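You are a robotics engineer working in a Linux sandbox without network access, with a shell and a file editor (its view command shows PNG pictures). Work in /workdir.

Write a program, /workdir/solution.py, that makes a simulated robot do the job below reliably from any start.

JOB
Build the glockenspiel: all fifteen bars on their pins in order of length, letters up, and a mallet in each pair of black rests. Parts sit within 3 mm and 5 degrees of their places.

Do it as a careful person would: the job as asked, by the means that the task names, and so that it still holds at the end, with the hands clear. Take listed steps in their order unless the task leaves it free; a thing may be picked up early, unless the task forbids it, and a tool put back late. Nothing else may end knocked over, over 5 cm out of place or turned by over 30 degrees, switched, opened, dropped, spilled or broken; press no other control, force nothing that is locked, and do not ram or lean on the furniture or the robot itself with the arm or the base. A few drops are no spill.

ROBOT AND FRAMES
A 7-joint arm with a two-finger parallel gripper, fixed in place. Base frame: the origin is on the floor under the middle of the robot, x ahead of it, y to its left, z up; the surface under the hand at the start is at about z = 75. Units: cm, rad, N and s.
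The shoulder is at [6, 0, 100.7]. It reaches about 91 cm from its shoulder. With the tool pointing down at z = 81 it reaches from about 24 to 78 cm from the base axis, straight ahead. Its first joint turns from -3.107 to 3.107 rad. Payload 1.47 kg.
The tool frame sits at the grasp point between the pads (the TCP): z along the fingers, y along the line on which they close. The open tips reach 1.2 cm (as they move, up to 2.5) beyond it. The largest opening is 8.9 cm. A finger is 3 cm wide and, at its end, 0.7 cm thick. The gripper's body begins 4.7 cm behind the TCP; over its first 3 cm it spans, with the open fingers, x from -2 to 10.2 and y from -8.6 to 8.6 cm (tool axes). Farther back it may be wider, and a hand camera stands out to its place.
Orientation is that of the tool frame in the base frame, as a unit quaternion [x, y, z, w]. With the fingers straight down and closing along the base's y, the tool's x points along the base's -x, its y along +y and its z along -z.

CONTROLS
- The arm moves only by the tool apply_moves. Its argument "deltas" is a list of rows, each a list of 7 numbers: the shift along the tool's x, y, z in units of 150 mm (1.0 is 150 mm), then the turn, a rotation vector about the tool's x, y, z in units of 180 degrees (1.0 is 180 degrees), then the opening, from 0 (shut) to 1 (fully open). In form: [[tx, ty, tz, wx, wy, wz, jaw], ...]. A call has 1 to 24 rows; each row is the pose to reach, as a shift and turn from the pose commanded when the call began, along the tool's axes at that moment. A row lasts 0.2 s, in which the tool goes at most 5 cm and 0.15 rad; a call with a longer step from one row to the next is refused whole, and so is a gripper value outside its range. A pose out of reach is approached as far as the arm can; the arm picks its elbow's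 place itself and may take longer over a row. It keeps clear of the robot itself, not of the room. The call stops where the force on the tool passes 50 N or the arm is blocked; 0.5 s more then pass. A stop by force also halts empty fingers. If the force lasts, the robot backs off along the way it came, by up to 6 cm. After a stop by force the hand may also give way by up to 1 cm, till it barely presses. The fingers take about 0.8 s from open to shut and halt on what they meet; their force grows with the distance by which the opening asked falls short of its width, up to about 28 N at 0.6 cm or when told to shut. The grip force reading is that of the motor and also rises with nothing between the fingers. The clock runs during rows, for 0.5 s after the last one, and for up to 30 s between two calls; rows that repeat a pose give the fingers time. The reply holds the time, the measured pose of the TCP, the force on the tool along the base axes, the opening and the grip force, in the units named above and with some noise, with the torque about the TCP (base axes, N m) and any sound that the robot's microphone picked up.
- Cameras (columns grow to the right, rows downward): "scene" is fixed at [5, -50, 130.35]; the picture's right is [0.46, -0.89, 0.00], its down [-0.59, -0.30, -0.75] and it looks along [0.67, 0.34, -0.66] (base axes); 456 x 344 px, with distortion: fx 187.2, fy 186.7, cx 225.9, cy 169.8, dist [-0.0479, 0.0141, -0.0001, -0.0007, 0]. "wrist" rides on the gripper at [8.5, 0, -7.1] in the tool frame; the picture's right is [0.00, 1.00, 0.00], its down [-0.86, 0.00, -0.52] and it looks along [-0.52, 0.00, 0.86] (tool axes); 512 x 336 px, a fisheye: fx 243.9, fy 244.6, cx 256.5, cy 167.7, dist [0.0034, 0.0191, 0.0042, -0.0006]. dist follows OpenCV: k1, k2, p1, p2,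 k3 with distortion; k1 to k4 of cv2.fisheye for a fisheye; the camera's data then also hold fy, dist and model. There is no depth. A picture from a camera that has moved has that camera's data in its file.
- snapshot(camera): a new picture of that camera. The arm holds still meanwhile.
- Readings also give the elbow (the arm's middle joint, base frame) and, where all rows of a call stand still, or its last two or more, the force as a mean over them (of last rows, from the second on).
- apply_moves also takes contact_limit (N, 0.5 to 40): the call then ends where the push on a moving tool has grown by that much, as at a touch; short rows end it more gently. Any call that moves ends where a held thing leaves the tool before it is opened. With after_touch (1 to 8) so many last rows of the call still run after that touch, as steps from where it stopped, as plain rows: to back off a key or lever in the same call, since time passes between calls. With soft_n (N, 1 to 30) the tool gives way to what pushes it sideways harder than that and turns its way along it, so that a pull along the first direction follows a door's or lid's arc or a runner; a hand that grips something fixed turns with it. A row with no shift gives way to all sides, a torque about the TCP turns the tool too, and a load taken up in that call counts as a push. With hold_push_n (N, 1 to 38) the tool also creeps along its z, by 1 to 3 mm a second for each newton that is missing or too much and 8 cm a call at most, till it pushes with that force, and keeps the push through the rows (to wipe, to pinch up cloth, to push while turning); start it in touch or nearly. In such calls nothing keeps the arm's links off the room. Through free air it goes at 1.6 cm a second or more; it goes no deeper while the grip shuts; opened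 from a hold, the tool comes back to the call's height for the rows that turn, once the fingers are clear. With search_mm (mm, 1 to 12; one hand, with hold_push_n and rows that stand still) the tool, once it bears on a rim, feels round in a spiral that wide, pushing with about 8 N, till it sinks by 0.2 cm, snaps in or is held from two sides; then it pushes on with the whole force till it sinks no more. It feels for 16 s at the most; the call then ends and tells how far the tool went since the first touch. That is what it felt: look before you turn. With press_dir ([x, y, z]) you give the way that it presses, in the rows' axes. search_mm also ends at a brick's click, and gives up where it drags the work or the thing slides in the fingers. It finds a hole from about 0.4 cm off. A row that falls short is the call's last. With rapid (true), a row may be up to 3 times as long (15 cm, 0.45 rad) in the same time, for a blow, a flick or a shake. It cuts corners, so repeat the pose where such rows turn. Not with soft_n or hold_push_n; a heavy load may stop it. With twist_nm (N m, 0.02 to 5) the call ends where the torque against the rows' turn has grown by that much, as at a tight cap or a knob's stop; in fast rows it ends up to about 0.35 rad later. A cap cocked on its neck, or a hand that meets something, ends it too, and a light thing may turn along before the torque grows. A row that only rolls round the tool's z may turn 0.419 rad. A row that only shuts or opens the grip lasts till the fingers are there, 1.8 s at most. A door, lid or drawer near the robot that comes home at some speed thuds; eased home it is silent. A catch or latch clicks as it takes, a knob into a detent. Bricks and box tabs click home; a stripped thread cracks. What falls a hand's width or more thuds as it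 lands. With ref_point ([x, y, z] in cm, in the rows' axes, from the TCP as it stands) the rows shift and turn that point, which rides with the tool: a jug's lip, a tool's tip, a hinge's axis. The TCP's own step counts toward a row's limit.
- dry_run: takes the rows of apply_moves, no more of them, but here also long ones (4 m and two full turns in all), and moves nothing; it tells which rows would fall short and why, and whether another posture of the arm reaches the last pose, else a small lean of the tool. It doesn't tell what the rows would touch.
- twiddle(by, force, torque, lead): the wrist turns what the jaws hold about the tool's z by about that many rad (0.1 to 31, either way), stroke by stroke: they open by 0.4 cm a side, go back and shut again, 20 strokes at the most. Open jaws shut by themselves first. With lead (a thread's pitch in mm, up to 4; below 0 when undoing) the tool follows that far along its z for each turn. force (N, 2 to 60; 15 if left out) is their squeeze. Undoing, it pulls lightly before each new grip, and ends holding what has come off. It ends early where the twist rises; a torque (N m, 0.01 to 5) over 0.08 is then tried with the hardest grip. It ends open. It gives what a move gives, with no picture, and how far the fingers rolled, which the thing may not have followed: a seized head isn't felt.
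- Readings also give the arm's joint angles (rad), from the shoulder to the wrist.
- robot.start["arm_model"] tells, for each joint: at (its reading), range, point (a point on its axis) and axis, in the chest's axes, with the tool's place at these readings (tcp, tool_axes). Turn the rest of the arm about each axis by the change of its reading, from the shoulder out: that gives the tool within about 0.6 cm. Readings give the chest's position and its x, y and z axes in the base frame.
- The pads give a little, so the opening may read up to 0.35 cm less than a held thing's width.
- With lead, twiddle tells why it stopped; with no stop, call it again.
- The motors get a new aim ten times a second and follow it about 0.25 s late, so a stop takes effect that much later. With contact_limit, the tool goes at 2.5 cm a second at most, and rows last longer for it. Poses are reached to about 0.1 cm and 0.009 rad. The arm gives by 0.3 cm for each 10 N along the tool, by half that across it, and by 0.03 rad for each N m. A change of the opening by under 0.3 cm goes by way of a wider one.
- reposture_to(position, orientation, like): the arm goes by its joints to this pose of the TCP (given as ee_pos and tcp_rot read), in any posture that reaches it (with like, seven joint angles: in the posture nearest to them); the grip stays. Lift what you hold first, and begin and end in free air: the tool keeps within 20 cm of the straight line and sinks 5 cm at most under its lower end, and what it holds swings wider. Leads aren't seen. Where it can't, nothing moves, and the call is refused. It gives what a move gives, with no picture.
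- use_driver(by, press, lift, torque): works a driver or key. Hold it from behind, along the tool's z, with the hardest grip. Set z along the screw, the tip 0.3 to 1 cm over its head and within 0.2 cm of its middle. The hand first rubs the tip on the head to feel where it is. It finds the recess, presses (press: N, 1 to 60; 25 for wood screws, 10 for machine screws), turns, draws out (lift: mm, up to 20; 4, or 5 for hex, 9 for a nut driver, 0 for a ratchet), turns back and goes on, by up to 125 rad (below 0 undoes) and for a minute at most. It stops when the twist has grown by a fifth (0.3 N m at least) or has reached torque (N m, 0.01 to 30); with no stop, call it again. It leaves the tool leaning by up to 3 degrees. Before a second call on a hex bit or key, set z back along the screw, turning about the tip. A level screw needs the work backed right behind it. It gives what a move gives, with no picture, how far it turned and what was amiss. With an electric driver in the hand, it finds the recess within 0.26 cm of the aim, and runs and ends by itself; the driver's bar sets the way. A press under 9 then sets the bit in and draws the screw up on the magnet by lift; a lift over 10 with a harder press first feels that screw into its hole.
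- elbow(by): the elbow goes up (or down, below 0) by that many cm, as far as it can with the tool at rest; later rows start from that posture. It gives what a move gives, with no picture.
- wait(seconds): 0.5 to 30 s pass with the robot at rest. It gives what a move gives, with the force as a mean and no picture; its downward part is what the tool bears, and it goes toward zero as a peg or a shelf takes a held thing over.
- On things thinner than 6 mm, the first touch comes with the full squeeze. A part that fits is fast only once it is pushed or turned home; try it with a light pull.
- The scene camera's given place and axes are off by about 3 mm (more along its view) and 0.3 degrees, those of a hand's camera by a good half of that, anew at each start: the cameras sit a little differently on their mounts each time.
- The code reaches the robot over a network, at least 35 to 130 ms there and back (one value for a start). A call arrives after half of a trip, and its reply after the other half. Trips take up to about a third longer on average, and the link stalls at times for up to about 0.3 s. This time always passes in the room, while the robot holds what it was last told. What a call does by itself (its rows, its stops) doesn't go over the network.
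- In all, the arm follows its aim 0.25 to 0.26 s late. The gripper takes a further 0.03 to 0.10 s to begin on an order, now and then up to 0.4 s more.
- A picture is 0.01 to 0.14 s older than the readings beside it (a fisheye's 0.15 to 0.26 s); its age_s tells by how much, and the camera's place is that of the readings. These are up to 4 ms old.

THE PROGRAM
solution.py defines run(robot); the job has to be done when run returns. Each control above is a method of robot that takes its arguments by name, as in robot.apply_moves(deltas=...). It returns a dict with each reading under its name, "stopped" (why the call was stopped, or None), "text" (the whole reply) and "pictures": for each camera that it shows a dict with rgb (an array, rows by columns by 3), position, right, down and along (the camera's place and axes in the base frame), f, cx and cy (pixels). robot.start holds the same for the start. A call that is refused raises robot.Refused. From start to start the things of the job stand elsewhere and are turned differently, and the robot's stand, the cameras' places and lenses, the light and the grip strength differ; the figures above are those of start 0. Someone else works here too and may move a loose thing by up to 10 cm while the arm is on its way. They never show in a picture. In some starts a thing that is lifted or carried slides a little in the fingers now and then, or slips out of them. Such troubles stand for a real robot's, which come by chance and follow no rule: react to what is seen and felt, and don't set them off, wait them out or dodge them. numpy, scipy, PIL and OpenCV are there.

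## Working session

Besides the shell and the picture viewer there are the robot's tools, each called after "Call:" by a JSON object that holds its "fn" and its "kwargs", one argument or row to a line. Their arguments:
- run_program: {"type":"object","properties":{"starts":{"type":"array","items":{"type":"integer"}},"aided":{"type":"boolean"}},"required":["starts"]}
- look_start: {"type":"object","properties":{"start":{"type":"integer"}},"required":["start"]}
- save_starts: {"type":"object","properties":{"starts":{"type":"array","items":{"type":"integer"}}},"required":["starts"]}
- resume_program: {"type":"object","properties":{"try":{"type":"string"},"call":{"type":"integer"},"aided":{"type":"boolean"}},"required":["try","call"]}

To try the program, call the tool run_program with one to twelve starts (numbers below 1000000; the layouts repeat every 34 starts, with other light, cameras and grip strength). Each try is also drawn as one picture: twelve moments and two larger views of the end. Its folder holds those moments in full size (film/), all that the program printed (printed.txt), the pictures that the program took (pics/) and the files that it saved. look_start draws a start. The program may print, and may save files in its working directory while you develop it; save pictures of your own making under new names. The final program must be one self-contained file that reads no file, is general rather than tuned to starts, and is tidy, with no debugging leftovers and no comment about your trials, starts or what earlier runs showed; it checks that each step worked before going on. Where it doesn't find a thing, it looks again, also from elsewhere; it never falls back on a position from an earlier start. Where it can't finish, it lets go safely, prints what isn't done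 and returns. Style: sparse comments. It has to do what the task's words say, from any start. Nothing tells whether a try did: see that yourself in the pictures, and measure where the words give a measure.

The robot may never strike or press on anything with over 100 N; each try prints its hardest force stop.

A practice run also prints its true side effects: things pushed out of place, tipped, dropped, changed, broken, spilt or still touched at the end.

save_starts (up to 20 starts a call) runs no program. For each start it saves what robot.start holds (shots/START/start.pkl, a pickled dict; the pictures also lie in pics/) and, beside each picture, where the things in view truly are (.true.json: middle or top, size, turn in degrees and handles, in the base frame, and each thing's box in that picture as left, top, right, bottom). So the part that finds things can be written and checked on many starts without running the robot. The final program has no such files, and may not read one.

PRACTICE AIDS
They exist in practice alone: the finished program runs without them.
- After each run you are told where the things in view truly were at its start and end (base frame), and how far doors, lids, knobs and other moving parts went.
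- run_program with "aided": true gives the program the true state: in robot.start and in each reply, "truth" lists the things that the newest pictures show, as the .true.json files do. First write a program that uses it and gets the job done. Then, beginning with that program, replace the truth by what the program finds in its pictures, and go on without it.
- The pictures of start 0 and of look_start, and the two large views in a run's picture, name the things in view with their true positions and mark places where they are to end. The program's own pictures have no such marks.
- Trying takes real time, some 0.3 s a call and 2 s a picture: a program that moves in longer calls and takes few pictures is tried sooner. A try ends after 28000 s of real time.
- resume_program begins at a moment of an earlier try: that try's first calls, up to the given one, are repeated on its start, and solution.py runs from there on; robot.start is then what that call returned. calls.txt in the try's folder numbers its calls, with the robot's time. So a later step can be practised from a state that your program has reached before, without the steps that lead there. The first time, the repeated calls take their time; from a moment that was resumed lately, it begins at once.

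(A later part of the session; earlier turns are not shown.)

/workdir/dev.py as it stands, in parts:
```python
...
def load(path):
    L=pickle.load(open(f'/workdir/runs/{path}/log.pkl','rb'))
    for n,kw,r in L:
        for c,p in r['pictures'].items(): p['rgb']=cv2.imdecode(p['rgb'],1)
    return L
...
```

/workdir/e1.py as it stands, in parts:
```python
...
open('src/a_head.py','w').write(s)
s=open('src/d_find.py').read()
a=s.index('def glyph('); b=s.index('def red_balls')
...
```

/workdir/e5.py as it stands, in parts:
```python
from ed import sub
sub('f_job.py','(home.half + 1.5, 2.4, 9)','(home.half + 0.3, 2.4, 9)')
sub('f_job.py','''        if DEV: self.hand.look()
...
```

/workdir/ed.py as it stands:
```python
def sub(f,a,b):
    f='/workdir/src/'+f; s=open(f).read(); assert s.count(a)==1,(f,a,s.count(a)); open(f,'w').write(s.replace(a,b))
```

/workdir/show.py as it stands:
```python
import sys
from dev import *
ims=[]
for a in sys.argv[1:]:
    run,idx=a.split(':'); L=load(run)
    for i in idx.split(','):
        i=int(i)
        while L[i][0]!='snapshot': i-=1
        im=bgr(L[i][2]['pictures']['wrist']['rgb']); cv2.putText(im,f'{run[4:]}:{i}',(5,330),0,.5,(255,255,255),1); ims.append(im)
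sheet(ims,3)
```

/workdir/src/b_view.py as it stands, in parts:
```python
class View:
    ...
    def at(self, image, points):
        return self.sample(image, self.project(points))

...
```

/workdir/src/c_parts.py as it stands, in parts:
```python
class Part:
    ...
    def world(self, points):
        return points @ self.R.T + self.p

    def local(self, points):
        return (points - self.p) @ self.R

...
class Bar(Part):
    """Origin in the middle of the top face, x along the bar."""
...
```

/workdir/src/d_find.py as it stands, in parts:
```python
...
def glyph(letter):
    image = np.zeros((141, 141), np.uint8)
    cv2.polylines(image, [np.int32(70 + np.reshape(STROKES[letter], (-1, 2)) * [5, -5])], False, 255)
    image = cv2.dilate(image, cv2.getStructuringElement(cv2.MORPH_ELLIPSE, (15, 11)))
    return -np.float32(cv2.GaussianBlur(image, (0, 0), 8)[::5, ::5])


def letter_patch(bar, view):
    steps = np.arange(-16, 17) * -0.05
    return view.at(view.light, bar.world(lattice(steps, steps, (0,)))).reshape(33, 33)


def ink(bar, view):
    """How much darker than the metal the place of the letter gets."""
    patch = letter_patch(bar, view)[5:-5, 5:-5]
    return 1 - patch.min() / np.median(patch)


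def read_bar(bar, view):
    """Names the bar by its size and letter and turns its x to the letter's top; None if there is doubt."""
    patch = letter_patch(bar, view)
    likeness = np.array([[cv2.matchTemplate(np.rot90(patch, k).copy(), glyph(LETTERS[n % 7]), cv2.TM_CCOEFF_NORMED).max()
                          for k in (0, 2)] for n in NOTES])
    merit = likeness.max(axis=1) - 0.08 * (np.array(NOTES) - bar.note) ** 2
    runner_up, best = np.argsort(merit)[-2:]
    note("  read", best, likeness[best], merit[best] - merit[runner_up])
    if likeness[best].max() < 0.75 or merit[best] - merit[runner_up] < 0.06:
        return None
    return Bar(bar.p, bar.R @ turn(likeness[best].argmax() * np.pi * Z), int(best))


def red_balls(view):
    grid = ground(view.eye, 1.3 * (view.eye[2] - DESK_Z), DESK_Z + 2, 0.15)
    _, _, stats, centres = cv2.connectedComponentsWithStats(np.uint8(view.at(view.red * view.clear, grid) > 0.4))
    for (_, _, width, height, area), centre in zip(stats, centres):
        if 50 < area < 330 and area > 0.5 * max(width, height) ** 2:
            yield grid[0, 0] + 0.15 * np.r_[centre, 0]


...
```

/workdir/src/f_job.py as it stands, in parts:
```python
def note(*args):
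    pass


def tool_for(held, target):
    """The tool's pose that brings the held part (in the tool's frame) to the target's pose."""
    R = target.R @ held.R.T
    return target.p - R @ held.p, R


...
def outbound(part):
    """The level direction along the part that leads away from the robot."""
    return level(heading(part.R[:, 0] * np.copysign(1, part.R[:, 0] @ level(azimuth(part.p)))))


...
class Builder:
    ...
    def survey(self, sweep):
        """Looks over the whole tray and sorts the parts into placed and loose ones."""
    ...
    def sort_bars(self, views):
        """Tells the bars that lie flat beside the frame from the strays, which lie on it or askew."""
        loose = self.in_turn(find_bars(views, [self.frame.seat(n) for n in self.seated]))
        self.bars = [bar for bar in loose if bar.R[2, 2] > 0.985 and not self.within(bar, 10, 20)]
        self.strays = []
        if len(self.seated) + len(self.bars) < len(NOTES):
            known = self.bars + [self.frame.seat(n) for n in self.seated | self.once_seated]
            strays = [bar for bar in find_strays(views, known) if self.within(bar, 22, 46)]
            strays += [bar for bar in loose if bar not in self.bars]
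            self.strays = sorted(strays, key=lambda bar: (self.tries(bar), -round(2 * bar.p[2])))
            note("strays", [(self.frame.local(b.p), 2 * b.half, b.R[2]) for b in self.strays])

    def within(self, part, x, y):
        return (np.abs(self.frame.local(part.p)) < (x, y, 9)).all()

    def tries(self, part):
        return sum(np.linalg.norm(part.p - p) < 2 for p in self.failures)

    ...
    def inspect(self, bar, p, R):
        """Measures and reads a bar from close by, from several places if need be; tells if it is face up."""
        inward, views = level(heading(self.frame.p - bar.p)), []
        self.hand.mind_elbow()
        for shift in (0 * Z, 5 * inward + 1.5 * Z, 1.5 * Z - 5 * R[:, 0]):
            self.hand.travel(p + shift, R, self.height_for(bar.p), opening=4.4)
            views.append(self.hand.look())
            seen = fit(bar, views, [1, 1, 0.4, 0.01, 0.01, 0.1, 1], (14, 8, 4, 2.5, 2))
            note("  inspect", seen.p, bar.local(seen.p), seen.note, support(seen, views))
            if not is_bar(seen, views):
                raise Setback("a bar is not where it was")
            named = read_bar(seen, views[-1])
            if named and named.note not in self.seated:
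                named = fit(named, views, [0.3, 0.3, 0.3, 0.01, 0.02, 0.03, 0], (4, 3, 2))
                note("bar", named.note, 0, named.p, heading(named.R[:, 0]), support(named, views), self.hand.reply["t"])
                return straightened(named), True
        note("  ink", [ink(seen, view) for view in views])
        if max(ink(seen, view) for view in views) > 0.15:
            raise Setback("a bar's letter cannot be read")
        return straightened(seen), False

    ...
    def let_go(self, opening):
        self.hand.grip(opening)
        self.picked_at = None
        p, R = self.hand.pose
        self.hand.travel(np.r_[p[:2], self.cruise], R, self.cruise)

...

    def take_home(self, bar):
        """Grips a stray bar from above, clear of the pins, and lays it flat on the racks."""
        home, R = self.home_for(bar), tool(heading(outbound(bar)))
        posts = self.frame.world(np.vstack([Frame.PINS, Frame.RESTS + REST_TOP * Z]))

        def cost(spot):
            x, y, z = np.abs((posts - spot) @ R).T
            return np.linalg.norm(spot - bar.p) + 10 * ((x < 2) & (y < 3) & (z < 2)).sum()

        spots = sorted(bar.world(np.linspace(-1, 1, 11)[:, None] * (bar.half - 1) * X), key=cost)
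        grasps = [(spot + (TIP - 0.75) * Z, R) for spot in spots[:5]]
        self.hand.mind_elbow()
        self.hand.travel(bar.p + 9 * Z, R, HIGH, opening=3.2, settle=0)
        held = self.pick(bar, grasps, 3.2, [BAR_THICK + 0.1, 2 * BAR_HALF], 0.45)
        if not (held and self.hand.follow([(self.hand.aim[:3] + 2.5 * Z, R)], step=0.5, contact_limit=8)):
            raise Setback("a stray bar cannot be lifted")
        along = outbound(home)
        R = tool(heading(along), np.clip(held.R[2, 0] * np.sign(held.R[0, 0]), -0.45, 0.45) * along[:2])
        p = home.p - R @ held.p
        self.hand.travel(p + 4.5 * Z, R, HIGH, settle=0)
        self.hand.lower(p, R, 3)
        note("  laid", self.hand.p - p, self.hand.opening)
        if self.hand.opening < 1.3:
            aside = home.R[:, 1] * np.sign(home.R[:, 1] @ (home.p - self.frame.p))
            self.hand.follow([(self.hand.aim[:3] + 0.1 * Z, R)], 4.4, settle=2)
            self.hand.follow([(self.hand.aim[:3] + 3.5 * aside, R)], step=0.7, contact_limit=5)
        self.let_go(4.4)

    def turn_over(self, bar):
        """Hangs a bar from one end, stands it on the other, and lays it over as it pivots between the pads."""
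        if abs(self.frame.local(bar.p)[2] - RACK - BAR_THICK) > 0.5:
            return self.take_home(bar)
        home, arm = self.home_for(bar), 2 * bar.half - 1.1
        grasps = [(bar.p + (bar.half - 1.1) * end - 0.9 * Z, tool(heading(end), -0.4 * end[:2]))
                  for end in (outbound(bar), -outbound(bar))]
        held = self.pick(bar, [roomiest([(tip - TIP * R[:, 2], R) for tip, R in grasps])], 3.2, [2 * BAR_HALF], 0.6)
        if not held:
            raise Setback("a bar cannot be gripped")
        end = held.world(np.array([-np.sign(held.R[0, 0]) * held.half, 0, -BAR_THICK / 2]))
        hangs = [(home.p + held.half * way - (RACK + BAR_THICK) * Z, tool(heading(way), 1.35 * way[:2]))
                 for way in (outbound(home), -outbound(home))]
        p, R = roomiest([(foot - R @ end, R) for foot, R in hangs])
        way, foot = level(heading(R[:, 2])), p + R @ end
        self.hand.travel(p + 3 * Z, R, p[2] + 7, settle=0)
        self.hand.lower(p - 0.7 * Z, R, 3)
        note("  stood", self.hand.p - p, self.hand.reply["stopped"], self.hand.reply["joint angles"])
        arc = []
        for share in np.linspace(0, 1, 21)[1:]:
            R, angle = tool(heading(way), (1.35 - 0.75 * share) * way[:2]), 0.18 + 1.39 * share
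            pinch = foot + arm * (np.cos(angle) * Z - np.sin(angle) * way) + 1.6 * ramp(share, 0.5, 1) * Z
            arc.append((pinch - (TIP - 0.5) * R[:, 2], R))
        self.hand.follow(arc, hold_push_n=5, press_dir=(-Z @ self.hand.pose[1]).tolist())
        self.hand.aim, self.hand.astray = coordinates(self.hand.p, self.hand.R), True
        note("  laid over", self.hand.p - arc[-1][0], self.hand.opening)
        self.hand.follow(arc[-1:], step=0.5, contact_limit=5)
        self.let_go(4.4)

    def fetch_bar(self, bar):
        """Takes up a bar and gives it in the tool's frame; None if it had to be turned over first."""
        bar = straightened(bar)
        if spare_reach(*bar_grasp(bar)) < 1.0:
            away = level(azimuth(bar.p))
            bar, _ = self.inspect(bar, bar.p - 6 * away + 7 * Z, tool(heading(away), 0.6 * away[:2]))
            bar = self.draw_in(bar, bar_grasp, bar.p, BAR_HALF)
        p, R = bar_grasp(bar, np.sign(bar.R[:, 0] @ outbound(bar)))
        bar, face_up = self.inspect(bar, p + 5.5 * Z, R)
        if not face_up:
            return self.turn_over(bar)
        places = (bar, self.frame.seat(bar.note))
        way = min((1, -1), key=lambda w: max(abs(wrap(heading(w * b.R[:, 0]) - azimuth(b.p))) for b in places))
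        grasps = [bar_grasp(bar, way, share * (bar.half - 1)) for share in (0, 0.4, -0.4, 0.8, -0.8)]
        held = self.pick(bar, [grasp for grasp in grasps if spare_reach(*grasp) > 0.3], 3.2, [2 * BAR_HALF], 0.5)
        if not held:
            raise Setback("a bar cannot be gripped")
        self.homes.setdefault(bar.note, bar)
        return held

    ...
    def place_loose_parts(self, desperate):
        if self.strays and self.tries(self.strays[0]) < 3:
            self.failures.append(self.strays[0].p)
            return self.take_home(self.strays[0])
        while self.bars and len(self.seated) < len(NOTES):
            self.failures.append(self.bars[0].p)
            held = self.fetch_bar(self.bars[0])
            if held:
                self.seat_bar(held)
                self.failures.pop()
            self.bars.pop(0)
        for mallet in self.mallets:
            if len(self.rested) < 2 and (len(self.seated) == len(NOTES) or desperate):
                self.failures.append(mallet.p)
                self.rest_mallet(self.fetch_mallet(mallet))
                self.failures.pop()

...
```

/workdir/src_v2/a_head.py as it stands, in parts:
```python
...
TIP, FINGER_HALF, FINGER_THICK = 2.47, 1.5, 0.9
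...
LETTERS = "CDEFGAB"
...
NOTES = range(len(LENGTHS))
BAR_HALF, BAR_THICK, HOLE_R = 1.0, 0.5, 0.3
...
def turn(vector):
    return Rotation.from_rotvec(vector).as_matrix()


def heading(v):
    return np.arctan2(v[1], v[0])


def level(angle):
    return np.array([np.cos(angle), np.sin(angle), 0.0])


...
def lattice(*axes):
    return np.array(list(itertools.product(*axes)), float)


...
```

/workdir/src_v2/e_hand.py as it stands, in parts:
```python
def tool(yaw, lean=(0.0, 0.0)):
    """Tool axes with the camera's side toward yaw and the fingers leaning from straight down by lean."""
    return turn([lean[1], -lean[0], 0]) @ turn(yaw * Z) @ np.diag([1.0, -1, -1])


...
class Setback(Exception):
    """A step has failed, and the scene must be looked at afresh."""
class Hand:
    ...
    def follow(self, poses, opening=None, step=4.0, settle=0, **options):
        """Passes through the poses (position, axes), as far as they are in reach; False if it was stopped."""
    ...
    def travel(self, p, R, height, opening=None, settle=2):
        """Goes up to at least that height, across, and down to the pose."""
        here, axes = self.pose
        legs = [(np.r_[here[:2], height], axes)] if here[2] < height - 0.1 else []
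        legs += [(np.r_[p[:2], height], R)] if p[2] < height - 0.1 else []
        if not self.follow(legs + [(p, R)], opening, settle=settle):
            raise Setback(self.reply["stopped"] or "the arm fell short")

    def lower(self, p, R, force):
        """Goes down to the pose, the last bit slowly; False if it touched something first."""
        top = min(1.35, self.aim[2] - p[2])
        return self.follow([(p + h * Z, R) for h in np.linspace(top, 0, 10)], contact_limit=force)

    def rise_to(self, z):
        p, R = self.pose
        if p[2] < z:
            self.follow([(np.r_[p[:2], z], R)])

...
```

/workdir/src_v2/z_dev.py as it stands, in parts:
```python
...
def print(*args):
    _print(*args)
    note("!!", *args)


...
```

Call:
{"fn": "run_program", "kwargs": {
  "starts": [0,1,2,4]
}}

```text
start 0: the program ran to its end; ended at 741 s after 535 calls; force stops 0; side effects: none; picture: runs/017_start0/film.png
truly, at the start (base frame, cm): glockenspiel frame middle [45.8, 18.0, 78.5], turned -90.0 degrees; chime bar middle [44.1, -7.0, 77.2], turned -93.0 degrees; chime bar middle [44.1, 53.2, 77.2], turned -88.0 degrees; chime bar middle [44.1, -22.3, 77.2], turned -90.0 degrees; chime bar middle [44.1, 43.0, 77.2], turned -92.0 degrees; chime bar middle [44.1, -12.1, 77.2], turned -87.0 degrees; chime bar middle [44.1, 58.3, 77.2], turned -89.0 degrees; chime bar middle [44.1, -17.2, 77.2], turned -91.0 degrees; chime bar middle [44.1, 48.1, 77.2], turned -93.0 degrees; chime bar middle [58.6, -17.2, 77.2], turned -88.0 degrees; chime bar middle [58.6, 58.3, 77.2], turned -90.0 degrees; chime bar middle [58.6, -12.1, 77.2], turned -92.0 degrees; chime bar middle [58.6, 43.0, 77.2], turned -87.0 degrees; chime bar middle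 [58.6, -22.3, 77.2], turned -89.0 degrees; chime bar middle [58.6, 53.2, 77.2], turned -91.0 degrees; chime bar middle [58.6, -7.0, 77.2], turned -93.0 degrees
truly, at the end (base frame, cm): glockenspiel frame middle [45.9, 17.9, 78.5], turned -90.0 degrees; chime bar middle [46.5, 35.0, 79.8], turned -90.0 degrees; chime bar middle [46.2, 39.5, 76.6], turned 98.0 degrees; chime bar middle [46.5, 30.1, 79.8], turned -90.0 degrees; chime bar middle [46.5, 27.7, 79.8], turned -91.0 degrees; chime bar middle [46.5, 25.2, 79.8], turned -90.0 degrees; chime bar middle [46.5, 22.8, 79.8], turned -90.0 degrees; chime bar middle [46.5, 20.3, 79.8], turned -90.0 degrees; chime bar middle [46.5, 18.0, 79.8], turned -90.0 degrees; chime bar middle [46.5, 15.4, 79.8], turned -90.0 degrees; chime bar middle [46.4, 13.0, 79.8], turned -91.0 degrees; chime bar middle [46.4, 10.5, 79.8], turned -90.0 degrees; chime bar middle [46.4, 8.1, 79.8], turned -90.0 degrees; chime bar middle [46.4, 5.6, 79.8], turned -90.0 degrees; chime bar middle [46.3, 3.2, 79.8], turned -89.0 degrees; chime bar middle [46.4, 0.7, 79.8], turned -90.0 degrees
Setback: dropped on purpose
Setback: a stray bar cannot be lifted
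Setback: dropped on purpose
Setback: dropped on purpose
Setback: dropped on purpose
Setback: a bar is not where it was
Setback: a bar is not where it was
Setback: a bar is not where it was
Setback: a bar is not where it was
Setback: a bar is not where it was
Setback: a bar is not where it was
Setback: a bar is not where it was
Setback: a bar is not where it was
Setback: a bar is not where it was
Setback: a bar is not where it was
Setback: a bar is not where it was
Not in place: the 15.1 cm bar D, a mallet, a mallet

start 1: the program ran to its end; ended at 1018 s after 748 calls; force stops 0; side effects: none; picture: runs/017_start1/film.png
truly, at the start (base frame, cm): glockenspiel frame middle [41.8, 29.8, 78.5], turned -45.0 degrees; chime bar middle [58.2, 10.9, 77.2], turned -48.0 degrees; chime bar middle [15.7, 53.5, 77.2], turned -43.0 degrees; chime bar middle [69.0, 0.0, 77.2], turned -45.0 degrees; chime bar middle [22.9, 46.3, 77.2], turned -47.0 degrees; chime bar middle [61.8, 7.2, 77.2], turned -42.0 degrees; chime bar middle [12.1, 57.1, 77.2], turned -44.0 degrees; chime bar middle [65.4, 3.6, 77.2], turned -46.0 degrees; chime bar middle [19.3, 49.9, 77.2], turned -48.0 degrees; chime bar middle [75.7, 13.9, 77.2], turned -43.0 degrees; chime bar middle [22.4, 67.3, 77.2], turned -45.0 degrees; chime bar middle [72.1, 17.5, 77.2], turned -47.0 degrees; chime bar middle [33.2, 56.5, 77.2], turned -42.0 degrees; chime bar middle [79.3, 10.3, 77.2], turned -44.0 degrees; chime bar middle [26.0, 63.7, 77.2], turned -46.0 degrees; chime bar middle [68.5, 21.1, 77.2], turned -48.0 degrees
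truly, at the end (base frame, cm): glockenspiel frame middle [41.8, 29.8, 78.5], turned -45.0 degrees; chime bar middle [30.0, 42.2, 79.8], turned -45.0 degrees; chime bar middle [31.8, 40.5, 79.8], turned -45.0 degrees; chime bar middle [33.6, 38.8, 79.8], turned -45.0 degrees; chime bar middle [35.3, 37.1, 79.8], turned -46.0 degrees; chime bar middle [37.0, 35.3, 79.8], turned -45.0 degrees; chime bar middle [11.1, 58.0, 77.2], turned 136.0 degrees; chime bar middle [40.5, 31.8, 79.8], turned -45.0 degrees; chime bar middle [42.1, 30.2, 79.8], turned -45.0 degrees; chime bar middle [43.9, 28.4, 79.8], turned -45.0 degrees; chime bar middle [45.6, 26.6, 79.8], turned -45.0 degrees; chime bar middle [47.4, 24.9, 79.8], turned -45.0 degrees; chime bar middle [49.0, 23.3, 79.8], turned -45.0 degrees; chime bar middle [50.8, 21.5, 79.8], turned -45.0 degrees; chime bar middle [52.5, 19.8, 79.8], turned -45.0 degrees; chime bar middle [54.3, 18.0, 79.8], turned -45.0 degrees
Setback: dropped on purpose
Setback: dropped on purpose
Setback: dropped on purpose
Setback: dropped on purpose
Setback: a bar's letter cannot be read
Setback: a bar's letter cannot be read
Setback: a bar's letter cannot be read
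Setback: a bar's letter cannot be read
Setback: a bar's letter cannot be read
Setback: a bar's letter cannot be read
Setback: a bar's letter cannot be read
Setback: a bar's letter cannot be read
Setback: a bar's letter cannot be read
Setback: a bar's letter cannot be read
Setback: a bar's letter cannot be read
Setback: a bar's letter cannot be read
Setback: a bar's letter cannot be read
Setback: a bar's letter cannot be read
Setback: a bar's letter cannot be read
Setback: a bar's letter cannot be read
Not in place: the 12.3 cm bar A, a mallet, a mallet

start 2: the program ran to its end; ended at 990 s after 738 calls; force stops 0; side effects: none; picture: runs/017_start2/film.png
truly, at the start (base frame, cm): glockenspiel frame middle [35.8, 33.0, 78.5], turned -90.0 degrees; chime bar middle [34.1, 8.0, 77.2], turned -93.0 degrees; chime bar middle [34.1, 68.2, 77.2], turned -88.0 degrees; chime bar middle [34.1, -7.3, 77.2], turned -90.0 degrees; chime bar middle [34.1, 58.0, 77.2], turned -92.0 degrees; chime bar middle [34.1, 2.9, 77.2], turned -87.0 degrees; chime bar middle [34.1, 73.3, 77.2], turned -89.0 degrees; chime bar middle [34.1, -2.2, 77.2], turned -91.0 degrees; chime bar middle [34.1, 63.1, 77.2], turned -93.0 degrees; chime bar middle [48.6, -2.2, 77.2], turned -88.0 degrees; chime bar middle [48.6, 73.3, 77.2], turned -90.0 degrees; chime bar middle [48.6, 2.9, 77.2], turned -92.0 degrees; chime bar middle [48.6, 58.0, 77.2], turned -87.0 degrees; chime bar middle [48.6, -7.3, 77.2], turned -89.0 degrees; chime bar middle [48.6, 68.2, 77.2], turned -91.0 degrees; chime bar middle [48.6, 8.0, 77.2], turned -93.0 degrees
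truly, at the end (base frame, cm): glockenspiel frame middle [35.8, 33.0, 78.5], turned -90.0 degrees; chime bar middle [36.3, 50.1, 79.8], turned -90.0 degrees; chime bar middle [36.3, 47.7, 79.8], turned -90.0 degrees; chime bar middle [36.2, 45.3, 79.8], turned -90.0 degrees; chime bar middle [36.4, 42.8, 79.8], turned -90.0 degrees; chime bar middle [36.4, 40.4, 79.8], turned -90.0 degrees; chime bar middle [36.3, 37.9, 79.8], turned -90.0 degrees; chime bar middle [36.3, 35.4, 79.8], turned -90.0 degrees; chime bar middle [36.3, 32.9, 79.8], turned -90.0 degrees; chime bar middle [36.3, 30.6, 79.8], turned -90.0 degrees; chime bar middle [36.3, 28.1, 79.8], turned -90.0 degrees; chime bar middle [36.4, 25.7, 79.8], turned -90.0 degrees; chime bar middle [36.3, 23.2, 79.8], turned -90.0 degrees; chime bar middle [36.2, 20.8, 79.8], turned -90.0 degrees; chime bar middle [36.2, 18.4, 79.8], turned -90.0 degrees; chime bar middle [44.9, 12.2, 76.0], turned 102.0 degrees
Setback: dropped on purpose
Setback: a bar's letter cannot be read
Setback: dropped on purpose
Setback: dropped on purpose
Setback: dropped on purpose
Setback: a bar's letter cannot be read
Setback: a stray bar cannot be lifted
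Setback: a stray bar cannot be lifted
Setback: a stray bar cannot be lifted
Setback: a stray bar cannot be lifted
Setback: a stray bar cannot be lifted
Setback: a stray bar cannot be lifted
Setback: a stray bar cannot be lifted
Setback: a stray bar cannot be lifted
Setback: a stray bar cannot be lifted
Setback: a stray bar cannot be lifted
Setback: a stray bar cannot be lifted
Not in place: the 8.0 cm bar C, a mallet, a mallet

start 4: the program ran to its end; ended at 903 s after 585 calls; force stops 0; side effects: none; picture: runs/017_start4/film.png
truly, at the start (base frame, cm): glockenspiel frame middle [35.8, 18.0, 78.5], turned -90.0 degrees; chime bar middle [34.1, -7.0, 77.2], turned -93.0 degrees; chime bar middle [34.1, 53.2, 77.2], turned -88.0 degrees; chime bar middle [34.1, -22.3, 77.2], turned -90.0 degrees; chime bar middle [34.1, 43.0, 77.2], turned -92.0 degrees; chime bar middle [34.1, -12.1, 77.2], turned -87.0 degrees; chime bar middle [34.1, 58.3, 77.2], turned -89.0 degrees; chime bar middle [34.1, -17.2, 77.2], turned -91.0 degrees; chime bar middle [34.1, 48.1, 77.2], turned -93.0 degrees; chime bar middle [48.6, -17.2, 77.2], turned -88.0 degrees; chime bar middle [48.6, 58.3, 77.2], turned -90.0 degrees; chime bar middle [48.6, -12.1, 77.2], turned -92.0 degrees; chime bar middle [48.6, 43.0, 77.2], turned -87.0 degrees; chime bar middle [48.6, -22.3, 77.2], turned -89.0 degrees; chime bar middle [48.6, 53.2, 77.2], turned -91.0 degrees; chime bar middle [48.6, -7.0, 77.2], turned -93.0 degrees
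truly, at the end (base frame, cm): glockenspiel frame middle [35.8, 18.6, 78.5], turned -90.0 degrees; chime bar middle [36.2, 35.7, 79.8], turned -90.0 degrees; chime bar middle [36.3, 33.2, 79.8], turned -90.0 degrees; chime bar middle [36.3, 30.8, 79.8], turned -90.0 degrees; chime bar middle [36.3, 28.4, 79.8], turned -90.0 degrees; chime bar middle [36.3, 25.9, 79.8], turned -90.0 degrees; chime bar middle [36.4, 23.5, 79.8], turned -90.0 degrees; chime bar middle [36.4, 21.0, 79.8], turned -90.0 degrees; chime bar middle [36.4, 18.6, 79.8], turned -90.0 degrees; chime bar middle [36.3, 16.1, 79.8], turned -90.0 degrees; chime bar middle [36.4, 13.7, 79.8], turned -90.0 degrees; chime bar middle [36.3, 11.2, 79.8], turned -90.0 degrees; chime bar middle [36.4, 8.8, 79.8], turned -90.0 degrees; chime bar middle [36.3, 6.3, 79.8], turned -89.0 degrees; chime bar middle [36.3, 3.9, 79.8], turned -90.0 degrees; chime bar middle [36.5, 1.4, 79.8], turned -89.0 degrees
Setback: dropped on purpose
Setback: dropped on purpose
Setback: dropped on purpose
Setback: dropped on purpose
Setback: the grip missed
Setback: the arm fell short
Setback: dropped on purpose
The glockenspiel is built.
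```

```bash
cd /workdir; cat > nt.sh <<'E'
# nt.sh RUN from to : the notable notes
awk -v a=$2 -v b=$3 '$1>=a && $1<=b' runs/$1/notes.txt | grep -v -E "  seat |rested|  frame|correction|in hand|lowered|unwound| bar [0-9]|  gap" | sed -E 's/survey.*\] (\[[0-9, ]*\]) \{[^}]*\} (\[[^]]*\]).*/survey \2/; s/array//g; s/ +/ /g' | cut -c1-${4:-170}
E
chmod +x nt.sh; for s in 0 1 2 4; do echo == $s; grep -E '!!|strays|laid|stood' runs/017_start$s/notes.txt | grep -v purpose | sed -E 's/array//g; s/ +/ /g' | cut -c1-130 | head -24; done
```

```text
== 0
 36 !! DROP 3.00 0.44 [-1.31 18.31 9.7 ]
 53 strays [(([-0.12, 20.62, 1.84]), 14.0, ([0., 0., 1.]))]
 64 !! Setback: a stray bar cannot be lifted
 82 strays [(([-0.24, 20.76, 2.12]), 14.0, ([-0.02, 0. , 1. ]))]
 90 laid [ 0.09 -0. 1.62] 0.46
 172 !! DROP 10.00 0.26 [ 9.2 -24.06 9.7 ]
 221 !! DROP 1.00 0.79 [-0.55 18.97 9.7 ]
 269 !! DROP 2.00 0.17 [ -1.64 -31.32 9.7 ]
 349 !! Setback: a bar is not where it was
 367 !! Setback: a bar is not where it was
 385 !! Setback: a bar is not where it was
 403 !! Setback: a bar is not where it was
 421 !! Setback: a bar is not where it was
 441 !! Setback: a bar is not where it was
 459 !! Setback: a bar is not where it was
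 477 !! Setback: a bar is not where it was
 495 !! Setback: a bar is not where it was
 513 !! Setback: a bar is not where it was
 533 !! Setback: a bar is not where it was
 535 !! Not in place: the 15.1 cm bar D, a mallet, a mallet
== 1
 80 !! DROP 7.00 0.58 [-0.96 12.57 9.7 ]
 97 strays [(([-0.49, 12.99, 4.97]), 11.4, ([0.03, 0. , 1. ]))]
 104 laid [-0.06 0.03 0.77] 0.50
 164 !! DROP 1.00 0.52 [-1.13 24.64 9.7 ]
 220 !! DROP 2.00 0.84 [-0.39 3.77 9.7 ]
 237 strays [(([-0.55, 4.66, 5.42]), 14.600000000000001, ([0., 0., 1.]))]
 244 laid [ 0.03 -0. 1.02] 0.47
 271 !! DROP 5.00 0.98 [-0.14 5.6 9.7 ]
 290 strays [(([-0.37, 5.66, 5.54]), 12.8, ([0., 0., 1.]))]
 297 laid [-0.1 -0.13 1.21] 0.49
 346 !! Setback: a bar's letter cannot be read
 375 stood [-0.01 0.07 0.1 ] stopped in row 7: the force on the tool changed by as much as was asked; the commanded pose now lies 
 376 laid over [0.71 0.71 2.1 ] 1.98
 388 !! Setback: a bar's letter cannot be read
 410 !! Setback: a bar's letter cannot be read
 443 !! Setback: a bar's letter cannot be read
 471 stood [ 0. -0.09 0.1 ] stopped in row 7: the force on the tool changed by as much as was asked; the commanded pose now lies o
 472 laid over [0.27 0.18 1.18] 1.98
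 484 !! Setback: a bar's letter cannot be read
 519 !! Setback: a bar's letter cannot be read
 542 !! Setback: a bar's letter cannot be read
 564 !! Setback: a bar's letter cannot be read
 587 !! Setback: a bar's letter cannot be read
 609 !! Setback: a bar's letter cannot be read
== 2
 58 !! DROP 14.00 0.35 [ 8.01 -22.29 9.7 ]
 83 !! Setback: a bar's letter cannot be read
 127 !! DROP 7.00 0.93 [-0.19 2.25 9.7 ]
 144 strays [(([-0.27, 2.23, 5.21]), 11.4, ([-0.18, 0. , 0.98])), (([-0.32, 2.23, 5.2 ]), 11.314270849698215, ([-0.21, 0.02, 0.98]
 151 laid [0.06 0.05 0.09] 2.01
 184 !! DROP 6.00 0.18 [ -1.79 -28.37 9.7 ]
 291 !! DROP 12.00 0.51 [ 6. -26.02 9.7 ]
 342 !! Setback: a bar's letter cannot be read
 386 !! Setback: a stray bar cannot be lifted
 421 !! Setback: a stray bar cannot be lifted
 456 !! Setback: a stray bar cannot be lifted
 491 !! Setback: a stray bar cannot be lifted
 526 !! Setback: a stray bar cannot be lifted
 561 !! Setback: a stray bar cannot be lifted
 596 !! Setback: a stray bar cannot be lifted
 631 !! Setback: a stray bar cannot be lifted
 666 !! Setback: a stray bar cannot be lifted
 701 !! Setback: a stray bar cannot be lifted
 736 !! Setback: a stray bar cannot be lifted
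 738 !! Not in place: the 8.0 cm bar C, a mallet, a mallet
== 4
 80 !! DROP 4.00 0.96 [-0.17 5.86 9.7 ]
 97 strays [(([0.23, 6.19, 5.86]), 13.4, ([0., 0., 1.]))]
 106 laid [0.07 0.01 1.5 ] 0.51
 135 !! DROP 7.00 0.56 [-1. 13.21 9.7 ]
 169 !! DROP 1.00 1.00 [-0.02 14.72 9.7 ]
 186 strays [(([-0.87, 13.48, 5.78]), 11.600000000000001, ([0., 0., 1.])), (([ 1.53, 17.82, 3.64]), 11.600000000000001, ([-0.12, 0
 195 laid [0.04 0.02 1.39] 0.49
 216 strays []
 235 !! DROP 8.00 0.81 [ 2.44 -8.7 9.7 ]
 252 strays [(([ 2.41, -7.54, 5.53]), 10.8, ([0., 0., 1.])), (([-0.06, 15.77, 4.79]), 15.200000000000001, ([ 0., -0., 1.])), (([-0
 259 laid [ 0.03 -0.05 0.88] 0.54
 282 strays [(([-1.23, 17.81, 5.41]), 10.8, ([-0.09, 0. , 1. ])), (([-0.04, 17.27, 4.42]), 15.945698279926347, ([-0. , -0.04, 1. ]
 286 !! Setback: the grip missed
 302 strays [(([ 1.1 , 15.91, 4.79]), 13.0, ([-0.02, 0. , 1. ])), (([-0.04, 17.25, 4.44]), 15.9403735168658, ([-0.01, -0.01, 1. ])
 310 laid [0.06 0.01 0.12] 1.99
 341 stood [ 0.07 0.01 -0.07] stopped in row 8: the force on the tool changed by as much as was asked; the commanded pose now lies
 342 laid over [-1.95 0.14 4.55] 1.99
 415 stood [ 0.09 -0. 0.04] stopped in row 8: the force on the tool changed by as much as was asked; the commanded pose now lies o
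 416 laid over [ 0.7 -0.1 1.5] 2.00
 461 !! Setback: the arm fell short
 514 !! DROP m 0.40 [ 5.94 -3.55 9.7 ]
 585 !! The glockenspiel is built.
```

```bash
cd /workdir; ./nt.sh 017_start0 53 64; ./nt.sh 017_start0 347 367; echo; ./nt.sh 017_start1 338 388; echo; ./nt.sh 017_start2 76 83;  ./nt.sh 017_start2 358 386; echo; ./nt.sh 017_start4 282 286; ./nt.sh 017_start4 455 461; python show.py 017_start0:47,349,367 017_start1:342,346,384 017_start2:79,81,83 017_start4:180,210,276
```

```text
 53 strays [(([-0.12, 20.62, 1.84]), 14.0, ([0., 0., 1.]))]
 53 survey [ 0.08 13.97 11. 4.02 7.04 9.86 6.02 1.05 12.92 8. 2.06 5.08 8.99 12.02]
 56 touched [-0.03 -0. 0.57] [-1.0, -0.2, 0.6]
 58 touched [ 0.02 -0. 0.53] [0.0, 0.2, 0.1]
 60 touched [-0.02 -0.02 0.56] [-0.6, 0.1, 0.1]
 62 touched [-0.02 0.02 0.56] [-0.1, -0.2, 0.3]
 64 touched [0.04 0.04 0.54] [-0.5, -0.2, 0.3]
 64 !! Setback: a stray bar cannot be lifted
 349 inspect [45.81 39.43 76.12] [-0.53 0.01 -0.69] 0.17 [0.97 0.14 1. 0.46]
 349 !! Setback: a bar is not where it was
 365 survey [1.14]
 367 inspect [45.88 39.44 76.2 ] [-0.48 -0.03 -0.69] 0.32 [0.97 0.29 1. 0.46]
 367 !! Setback: a bar is not where it was

 342 inspect [18.31 50.98 77.53] [ 0.04 -0.06 0.01] 7.10 [1. 1. 1. 1.]
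 342 read 7 [-0.19 0.09] 0.16
 344 inspect [18.31 50.98 77.52] [ 0.05 -0.06 0.01] 7.11 [1. 1. 1. 1.]
 344 read 7 [-0.14 0.12] 0.11
 346 inspect [18.32 50.97 77.52] [ 0.05 -0.06 0.01] 7.16 [1. 1. 1. 1.]
 346 read 7 [-0.1 0.19] 0.14
 346 ink [0.16600364, 0.041016757, 0.027696252]
 346 !! Setback: a bar's letter cannot be read
 362 survey [2.16 5.09 7.07]
 364 inspect [69.92 -0.78 77.47] [ 0.03 -0.06 -0.04] 2.06 [1. 1. 1. 1.]
 364 read 2 [ 0.11 -0.33] 0.06
 366 inspect [69.97 -0.75 77.56] [ 0.09 -0.06 0.05] 2.31 [1. 1. 1. 1.]
 366 read 2 [-0.21 0.19] 0.06
 368 inspect [69.94 -0.81 77.49] [ 0.02 -0.09 -0.03] 2.06 [1. 1. 1. 1.]
 368 read 2 [0.11 0.35] 0.15
 368 ink [0.025419831, 0.016300917, 0.04075128]
 372 gripped 1.98 [0.02 0.06 0.03]
 375 stood [-0.01 0.07 0.1 ] stopped in row 7: the force on the tool changed by as much as was asked; the commanded pose now lies on the row's line, as far along as the t
 376 laid over [0.71 0.71 2.1 ] 1.98
 384 inspect [11.09 57.99 77.52] [-0.01 -0.06 0.09] 5.08 [1. 1. 1. 1.]
 384 read 5 [0. 0.05] 0.01
 386 inspect [11.1 57.99 77.5 ] [-0.01 -0.06 0.07] 5.05 [1. 1. 1. 1.]
 386 read 5 [-0.05 -0.01] 0.00
 388 inspect [11.1 58. 77.48] [ 0. -0.05 0.06] 5.10 [1. 1. 1. 1.]
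 388 read 5 [0.03 0.09] 0.02
 388 ink [0.24828106, 0.037801385, 0.040925026]
 388 !! Setback: a bar's letter cannot be read

 77 survey [13.95 10.92 7. 3.98 9.86 1.09 5.9 12.89 7.91 5.01 1.92 8.95 11.88]
 79 inspect [44.92 12.19 76.44] [ 0.1 -0.02 0.07] 14.17 [1. 1. 1. 1.]
 79 read 14 [ 0.09 -0.15] 0.21
 81 inspect [44.94 12.19 76.49] [ 0.13 -0.02 0.12] 14.23 [1. 1. 1. 1.]
 81 read 14 [-0.12 -0.28] 0.30
 83 inspect [44.91 12.19 76.48] [ 0.09 -0.01 0.11] 14.09 [1. 1. 1. 0.96]
 83 read 14 [ 0.02 -0.2 ] 0.27
 83 ink [0.09484792, 0.032717526, 0.15234822]
 83 !! Setback: a bar's letter cannot be read
 358 survey [ 6.94 13.96]
 360 inspect [34.27 63.12 77.75] [-0.09 0.01 0.23] 7.23 [1. 1. 1. 0.96]
 360 read 7 [0.63 0.99] 0.19
 363 gripped 1.99 [-0.06 0.06 0.02]
 371 inspect [44.87 12.19 76.41] [0.05 0.01 0.05] 14.02 [1. 1. 1. 1.]
 371 read 14 [ 0.08 -0.16] 0.19
 373 inspect [44.87 12.18 76.41] [0.04 0.01 0.04] 14.03 [1. 1. 1. 1.]
 373 read 14 [-0.01 -0.25] 0.25
 375 inspect [44.88 12.18 76.4 ] [0.05 0. 0.03] 14.10 [1. 1. 1. 1.]
 375 read 14 [-0.11 0.21] 0.20
 375 ink [0.08558512, 0.01625514, 0.08269715]
 378 touched [-0.06 0.03 1.65] [0.1, 0.0, 2.1]
 380 touched [0.04 0.03 1.66] [0.6, -0.3, 0.7]
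 382 touched [-0.08 0.06 1.66] [0.4, -0.4, 0.4]
 384 touched [0.02 0.03 1.65] [-0.4, -0.2, 0.9]
 386 touched [-0.1 -0.01 1.64] [0.0, -0.5, 0.2]
 386 !! Setback: a stray bar cannot be lifted

 282 strays [(([-1.23, 17.81, 5.41]), 10.8, ([-0.09, 0. , 1. ])), (([-0.04, 17.27, 4.42]), 15.945698279926347, ([-0. , -0.04, 1. ]))]
 282 survey [12.99 5.03 2.02 8.98 11.91 7.05 3.99 7.9 ]
 286 gripped 0.00 [0.04 0.01 0.03]
 286 !! Setback: the grip missed
 460 survey [11.92 1.01 7.06]
 461 !! Setback: the arm fell short
```

View /workdir/v/o.png

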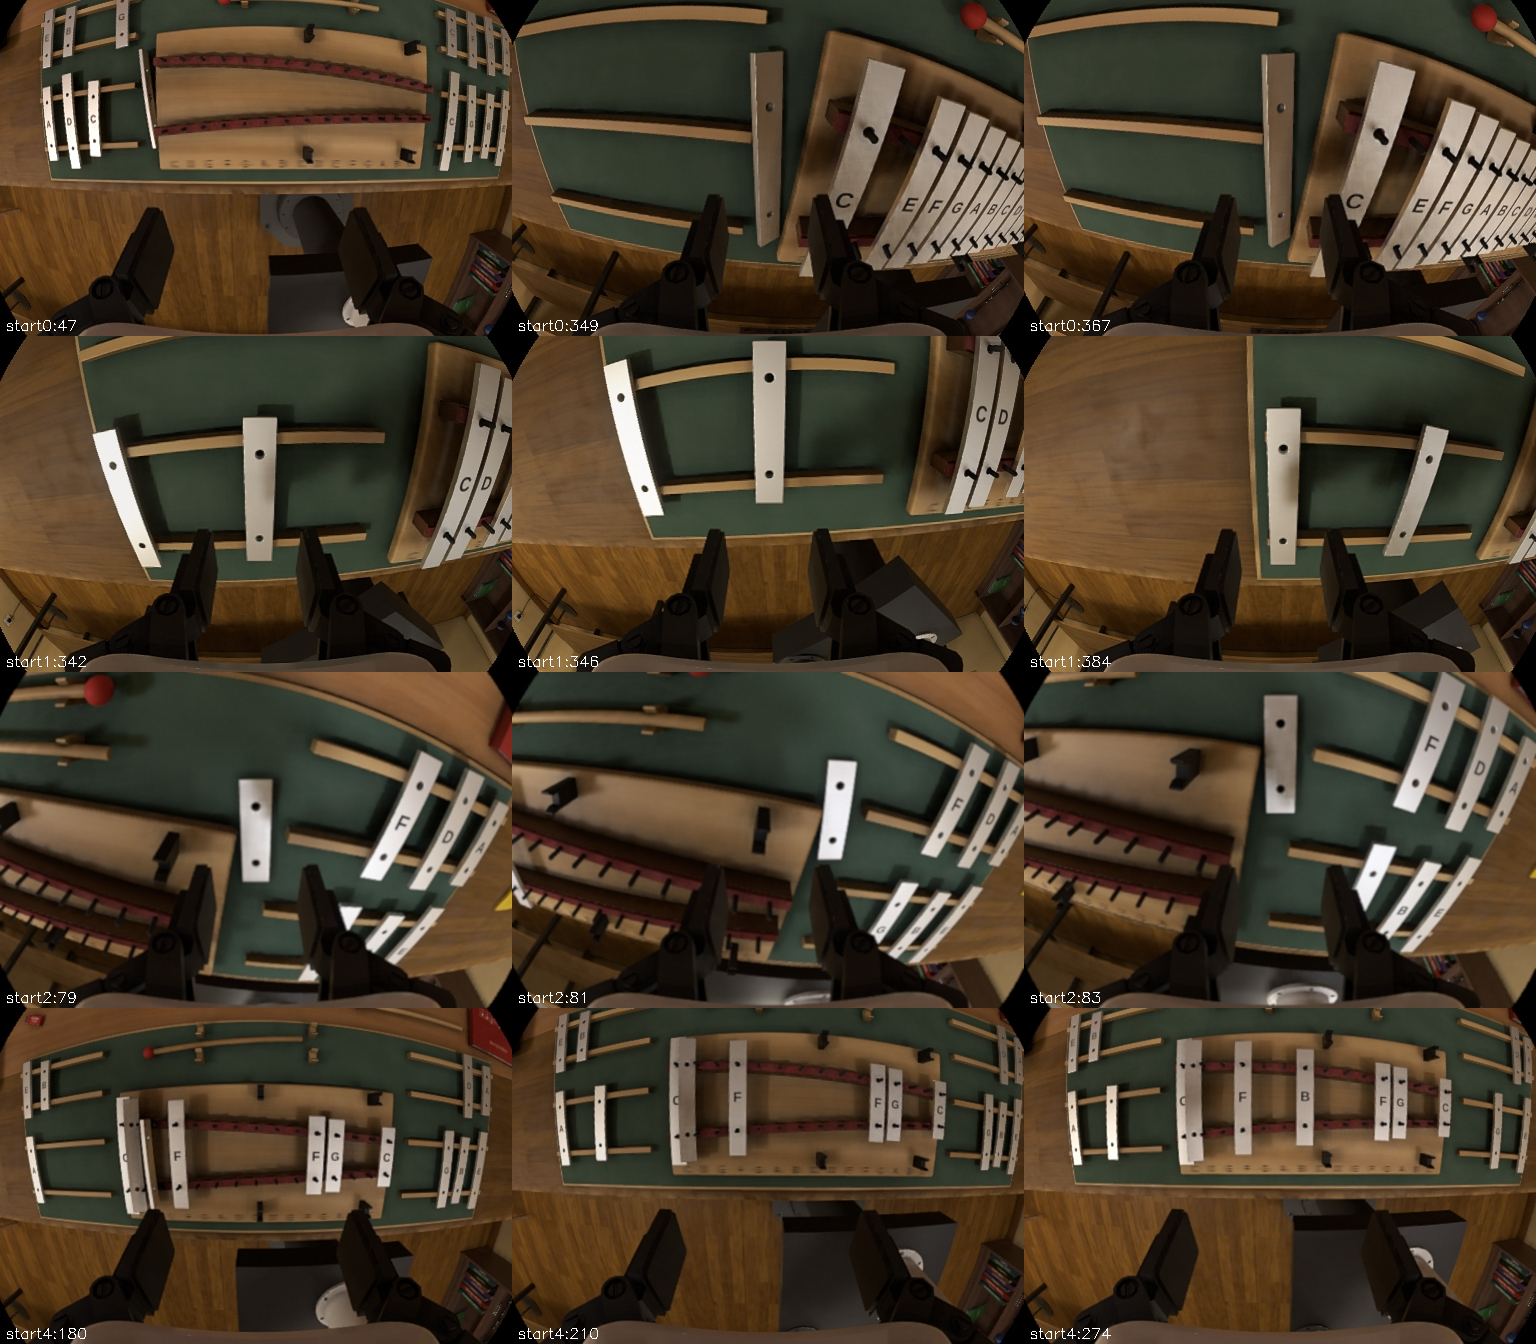

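```bash
cd /workdir; python - <<'E'
from dev import *
L=load('017_start4')
for i in (459,461): print(L[i][0],L[i][2]['text'][:600] if i==461 else L[i][2]['ee_pos'])
E
cat > e6.py <<'E'
from ed import sub
s=open('src/d_find.py').read()
a=s.index('def letter_patch('); b=s.index('def red_balls')
s=s[:a]+'''def read_bar(bar, view):
    """Names the bar by size and letter, with its x toward the letter's top (None if in doubt); and the likeness."""
    steps = np.arange(-16, 17) * -0.05
    patch = view.at(view.light, bar.world(lattice(steps, steps, (0,)))).reshape(33, 33)
    patches = patch, patch[::-1, ::-1].copy()
    likeness = np.array([[cv2.matchTemplate(patch, glyph(LETTERS[n % 7]), cv2.TM_CCOEFF_NORMED).max()
                          for patch in patches] for n in NOTES])
    merit = likeness.max(axis=1) - 0.08 * (np.array(NOTES) - bar.note) ** 2
    runner_up, best = np.argsort(merit)[-2:]
    note("  read", best, likeness[best], merit[best] - merit[runner_up])
    sure = likeness[best].max() > 0.75 and merit[best] - merit[runner_up] > 0.06
    named = Bar(bar.p, bar.R @ turn(likeness[best].argmax() * np.pi * Z), int(best))
    return named if sure else None, likeness[best].max()


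'''+s[b:]
open('src/d_find.py','w').write(s)
sub('f_job.py','''        inward, views = level(heading(self.frame.p - bar.p)), []
''','''        inward, views, lettered = level(heading(self.frame.p - bar.p)), [], False
''')
sub('f_job.py','''            named = read_bar(seen, views[-1])
''','''            named, likeness = read_bar(seen, views[-1])
            lettered |= likeness > 0.6
''')
sub('f_job.py','''        note("  ink", [ink(seen, view) for view in views])
        if max(ink(seen, view) for view in views) > 0.15:
''','''        if lettered:
''')
sub('f_job.py','''        self.bars = [bar for bar in loose if bar.R[2, 2] > 0.985 and not self.within(bar, 10, 20)]
''','''        self.bars = [b for b in loose if b.R[2, 2] > 0.985 and not self.within(b, 10, 20) and self.tries(b) < 2]
''')
sub('f_job.py','''    def take_home(self, bar):''','''    def drag(self, bar):
        """Slides a bar under the fingertips, sideways and away from the board or rim that it lies against."""
        def awkwardness(side):
            x, y, _ = self.frame.local(bar.p + side)
            return abs(max(abs(x) - 9.5, abs(y) - 19.5) - 3.5)

        R = tool(heading(outbound(bar)))
        p, side = bar.p + TIP * Z, min((R[:, 1], -R[:, 1]), key=awkwardness)
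        self.hand.travel(p + 3 * Z, R, p[2] + 3, opening=0.3, settle=2)
        self.hand.lower(p - 0.6 * Z, R, 4)
        self.hand.follow([(self.hand.aim[:3] + 2 * side, R)], step=0.2, hold_push_n=5)
        note("  dragged", self.hand.p - p, self.hand.reply["force"], self.hand.reply["stopped"])
        self.hand.astray = True
        self.hand.rise_to(self.cruise)

    def take_home(self, bar):''')
sub('f_job.py','''[BAR_THICK + 0.1, 2 * BAR_HALF], 0.45)
        if not (held and self.hand.follow([(self.hand.aim[:3] + 2.5 * Z, R)], step=0.5, contact_limit=8)):
''','''[BAR_THICK + 0.1, 2 * BAR_HALF], 0.65)
        if not held:
            return self.drag(bar)
        if not self.hand.follow([(self.hand.aim[:3] + 2.5 * Z, R)], step=0.5, contact_limit=8):
''')
sub('f_job.py','''        if not held:
            raise Setback("a bar cannot be gripped")
        self.homes''','''        if not held:
            return self.drag(bar)
        self.homes''')
sub('f_job.py','''None if it had to be turned over first.''','''None if it had to be turned over or freed first.''')
sub('f_job.py','''self.strays and self.tries(self.strays[0]) < 3:''','''self.strays and (self.tries(self.strays[0]) < 3 or not self.bars):''')
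E
python e6.py; cat > x5.py <<'E'
_align = Builder.align
_spots = [(-1, 20.6, 0), (3, -20.55, 0), (-3, -21.0, 0.1), (1, 21.2, 0.05)]
_done = set()


def _placing_align(self, held, target, freedom):
    """Dev: lays bars flat on the mat right beside the board."""
    if not _spots and len(_done & self.seated) == len(_done):
        raise SystemExit
    if held.note not in _done and _spots:
        x, y, a = min(_spots, key=lambda s: abs(s[1] - self.frame.local(self.hand.p)[1]))
        if abs(y - self.frame.local(self.hand.p)[1]) < 25:
            _spots.remove((x, y, a))
            _done.add(held.note)
            p, R = tool_for(held, Bar(self.frame.world(np.array([x, y, 2.6])), self.frame.R @ turn(a * Z)))
            self.hand.travel(p, R, self.cruise)
            note("!! DROP", held.note, x, y)
            self.let_go(2.8)
            raise Setback("dropped on purpose")
    return _align(self, held, target, freedom)


Builder.align = _placing_align
_run0 = run


def run(robot):
    with contextlib.suppress(SystemExit):
        _run0(robot)
E
python mk.py x5.py
```

```text
apply_moves [35.26, 56.66, 99.57]
apply_moves t: 723.7
ee_pos: [15.31, 8.51, 94.07]
tcp_rot: [0.91, 0.413, 0.025, 0.011]
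force: [0.0, 0.2, 0.5]
torque: [-0.04, 0.06, 0.03]
opening: 4.3
finger_force: 0.1
joint angles: [0.691, -1.545, 0.077, 2.997, 0.044, 1.646, -0.154]
elbow: [-16.57, -18.22, 106.54]
out of reach, approached as far as the arm can: row 14 (row 14: the arm would meet the robot's body; short by 0.5 cm and 0.0 rad)
joints allow a turn about the tool's z of: [0.0, 0.0]
chest position: [-0.02, 0.01, 100.67]
chest axes: [[1.0, 0.0, -0.0001], [0.0, 1.0, -0.0001], [0.0001, 0.0001, 1.0]]
1376 lines
```

Call:
{"fn": "run_program", "kwargs": {
  "starts": [0]
}}

```text
start 0: the program ran to its end; ended at 1101 s after 739 calls; force stops 4, the hardest at 50 N; side effects: none; picture: runs/018_start0/film.png
truly, at the start (base frame, cm): glockenspiel frame middle [45.8, 18.0, 78.5], turned -90.0 degrees; chime bar middle [44.1, -7.0, 77.2], turned -93.0 degrees; chime bar middle [44.1, 53.2, 77.2], turned -88.0 degrees; chime bar middle [44.1, -22.3, 77.2], turned -90.0 degrees; chime bar middle [44.1, 43.0, 77.2], turned -92.0 degrees; chime bar middle [44.1, -12.1, 77.2], turned -87.0 degrees; chime bar middle [44.1, 58.3, 77.2], turned -89.0 degrees; chime bar middle [44.1, -17.2, 77.2], turned -91.0 degrees; chime bar middle [44.1, 48.1, 77.2], turned -93.0 degrees; chime bar middle [58.6, -17.2, 77.2], turned -88.0 degrees; chime bar middle [58.6, 58.3, 77.2], turned -90.0 degrees; chime bar middle [58.6, -12.1, 77.2], turned -92.0 degrees; chime bar middle [58.6, 43.0, 77.2], turned -87.0 degrees; chime bar middle [58.6, -22.3, 77.2], turned -89.0 degrees; chime bar middle [58.6, 53.2, 77.2], turned -91.0 degrees; chime bar middle [58.6, -7.0, 77.2], turned -93.0 degrees
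truly, at the end (base frame, cm): glockenspiel frame middle [46.0, 18.1, 78.5], turned -91.0 degrees; chime bar middle [46.7, 35.2, 79.8], turned -91.0 degrees; chime bar middle [46.8, 32.7, 79.8], turned -90.0 degrees; chime bar middle [46.7, 30.3, 79.8], turned -91.0 degrees; chime bar middle [47.3, 38.6, 76.0], turned -91.0 degrees; chime bar middle [46.7, 25.4, 79.8], turned -91.0 degrees; chime bar middle [46.7, 23.0, 79.8], turned -91.0 degrees; chime bar middle [46.6, 20.5, 79.8], turned -91.0 degrees; chime bar middle [46.6, 18.1, 79.8], turned -90.0 degrees; chime bar middle [46.5, 15.7, 79.8], turned -90.0 degrees; chime bar middle [46.5, 13.2, 79.8], turned -90.0 degrees; chime bar middle [46.5, 10.7, 79.8], turned -91.0 degrees; chime bar middle [58.7, 43.0, 77.2], turned -87.0 degrees; chime bar middle [46.5, 5.8, 79.8], turned -91.0 degrees; chime bar middle [46.4, 3.4, 79.8], turned -91.0 degrees; chime bar middle [46.4, 1.0, 79.8], turned -90.0 degrees
Setback: stopped in row 8: the force on the tool passed its limit at 50 N (the readings are from after the stop); the commanded pose is now the measured one
Setback: dropped on purpose
Setback: stopped in row 3: the force on the tool passed its limit at 50 N (the readings are from after the stop); the commanded pose is now the measured one
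Setback: dropped on purpose
Setback: stopped in row 2: the force on the tool passed its limit at 50 N (the readings are from after the stop); the commanded pose is now the measured one
Setback: there is no room on the racks
Setback: stopped in row 9: the force on the tool passed its limit at 50 N (the readings are from after the stop); the commanded pose is now the measured one
Not in place: the 13.8 cm bar F, the 9.2 cm bar G
```

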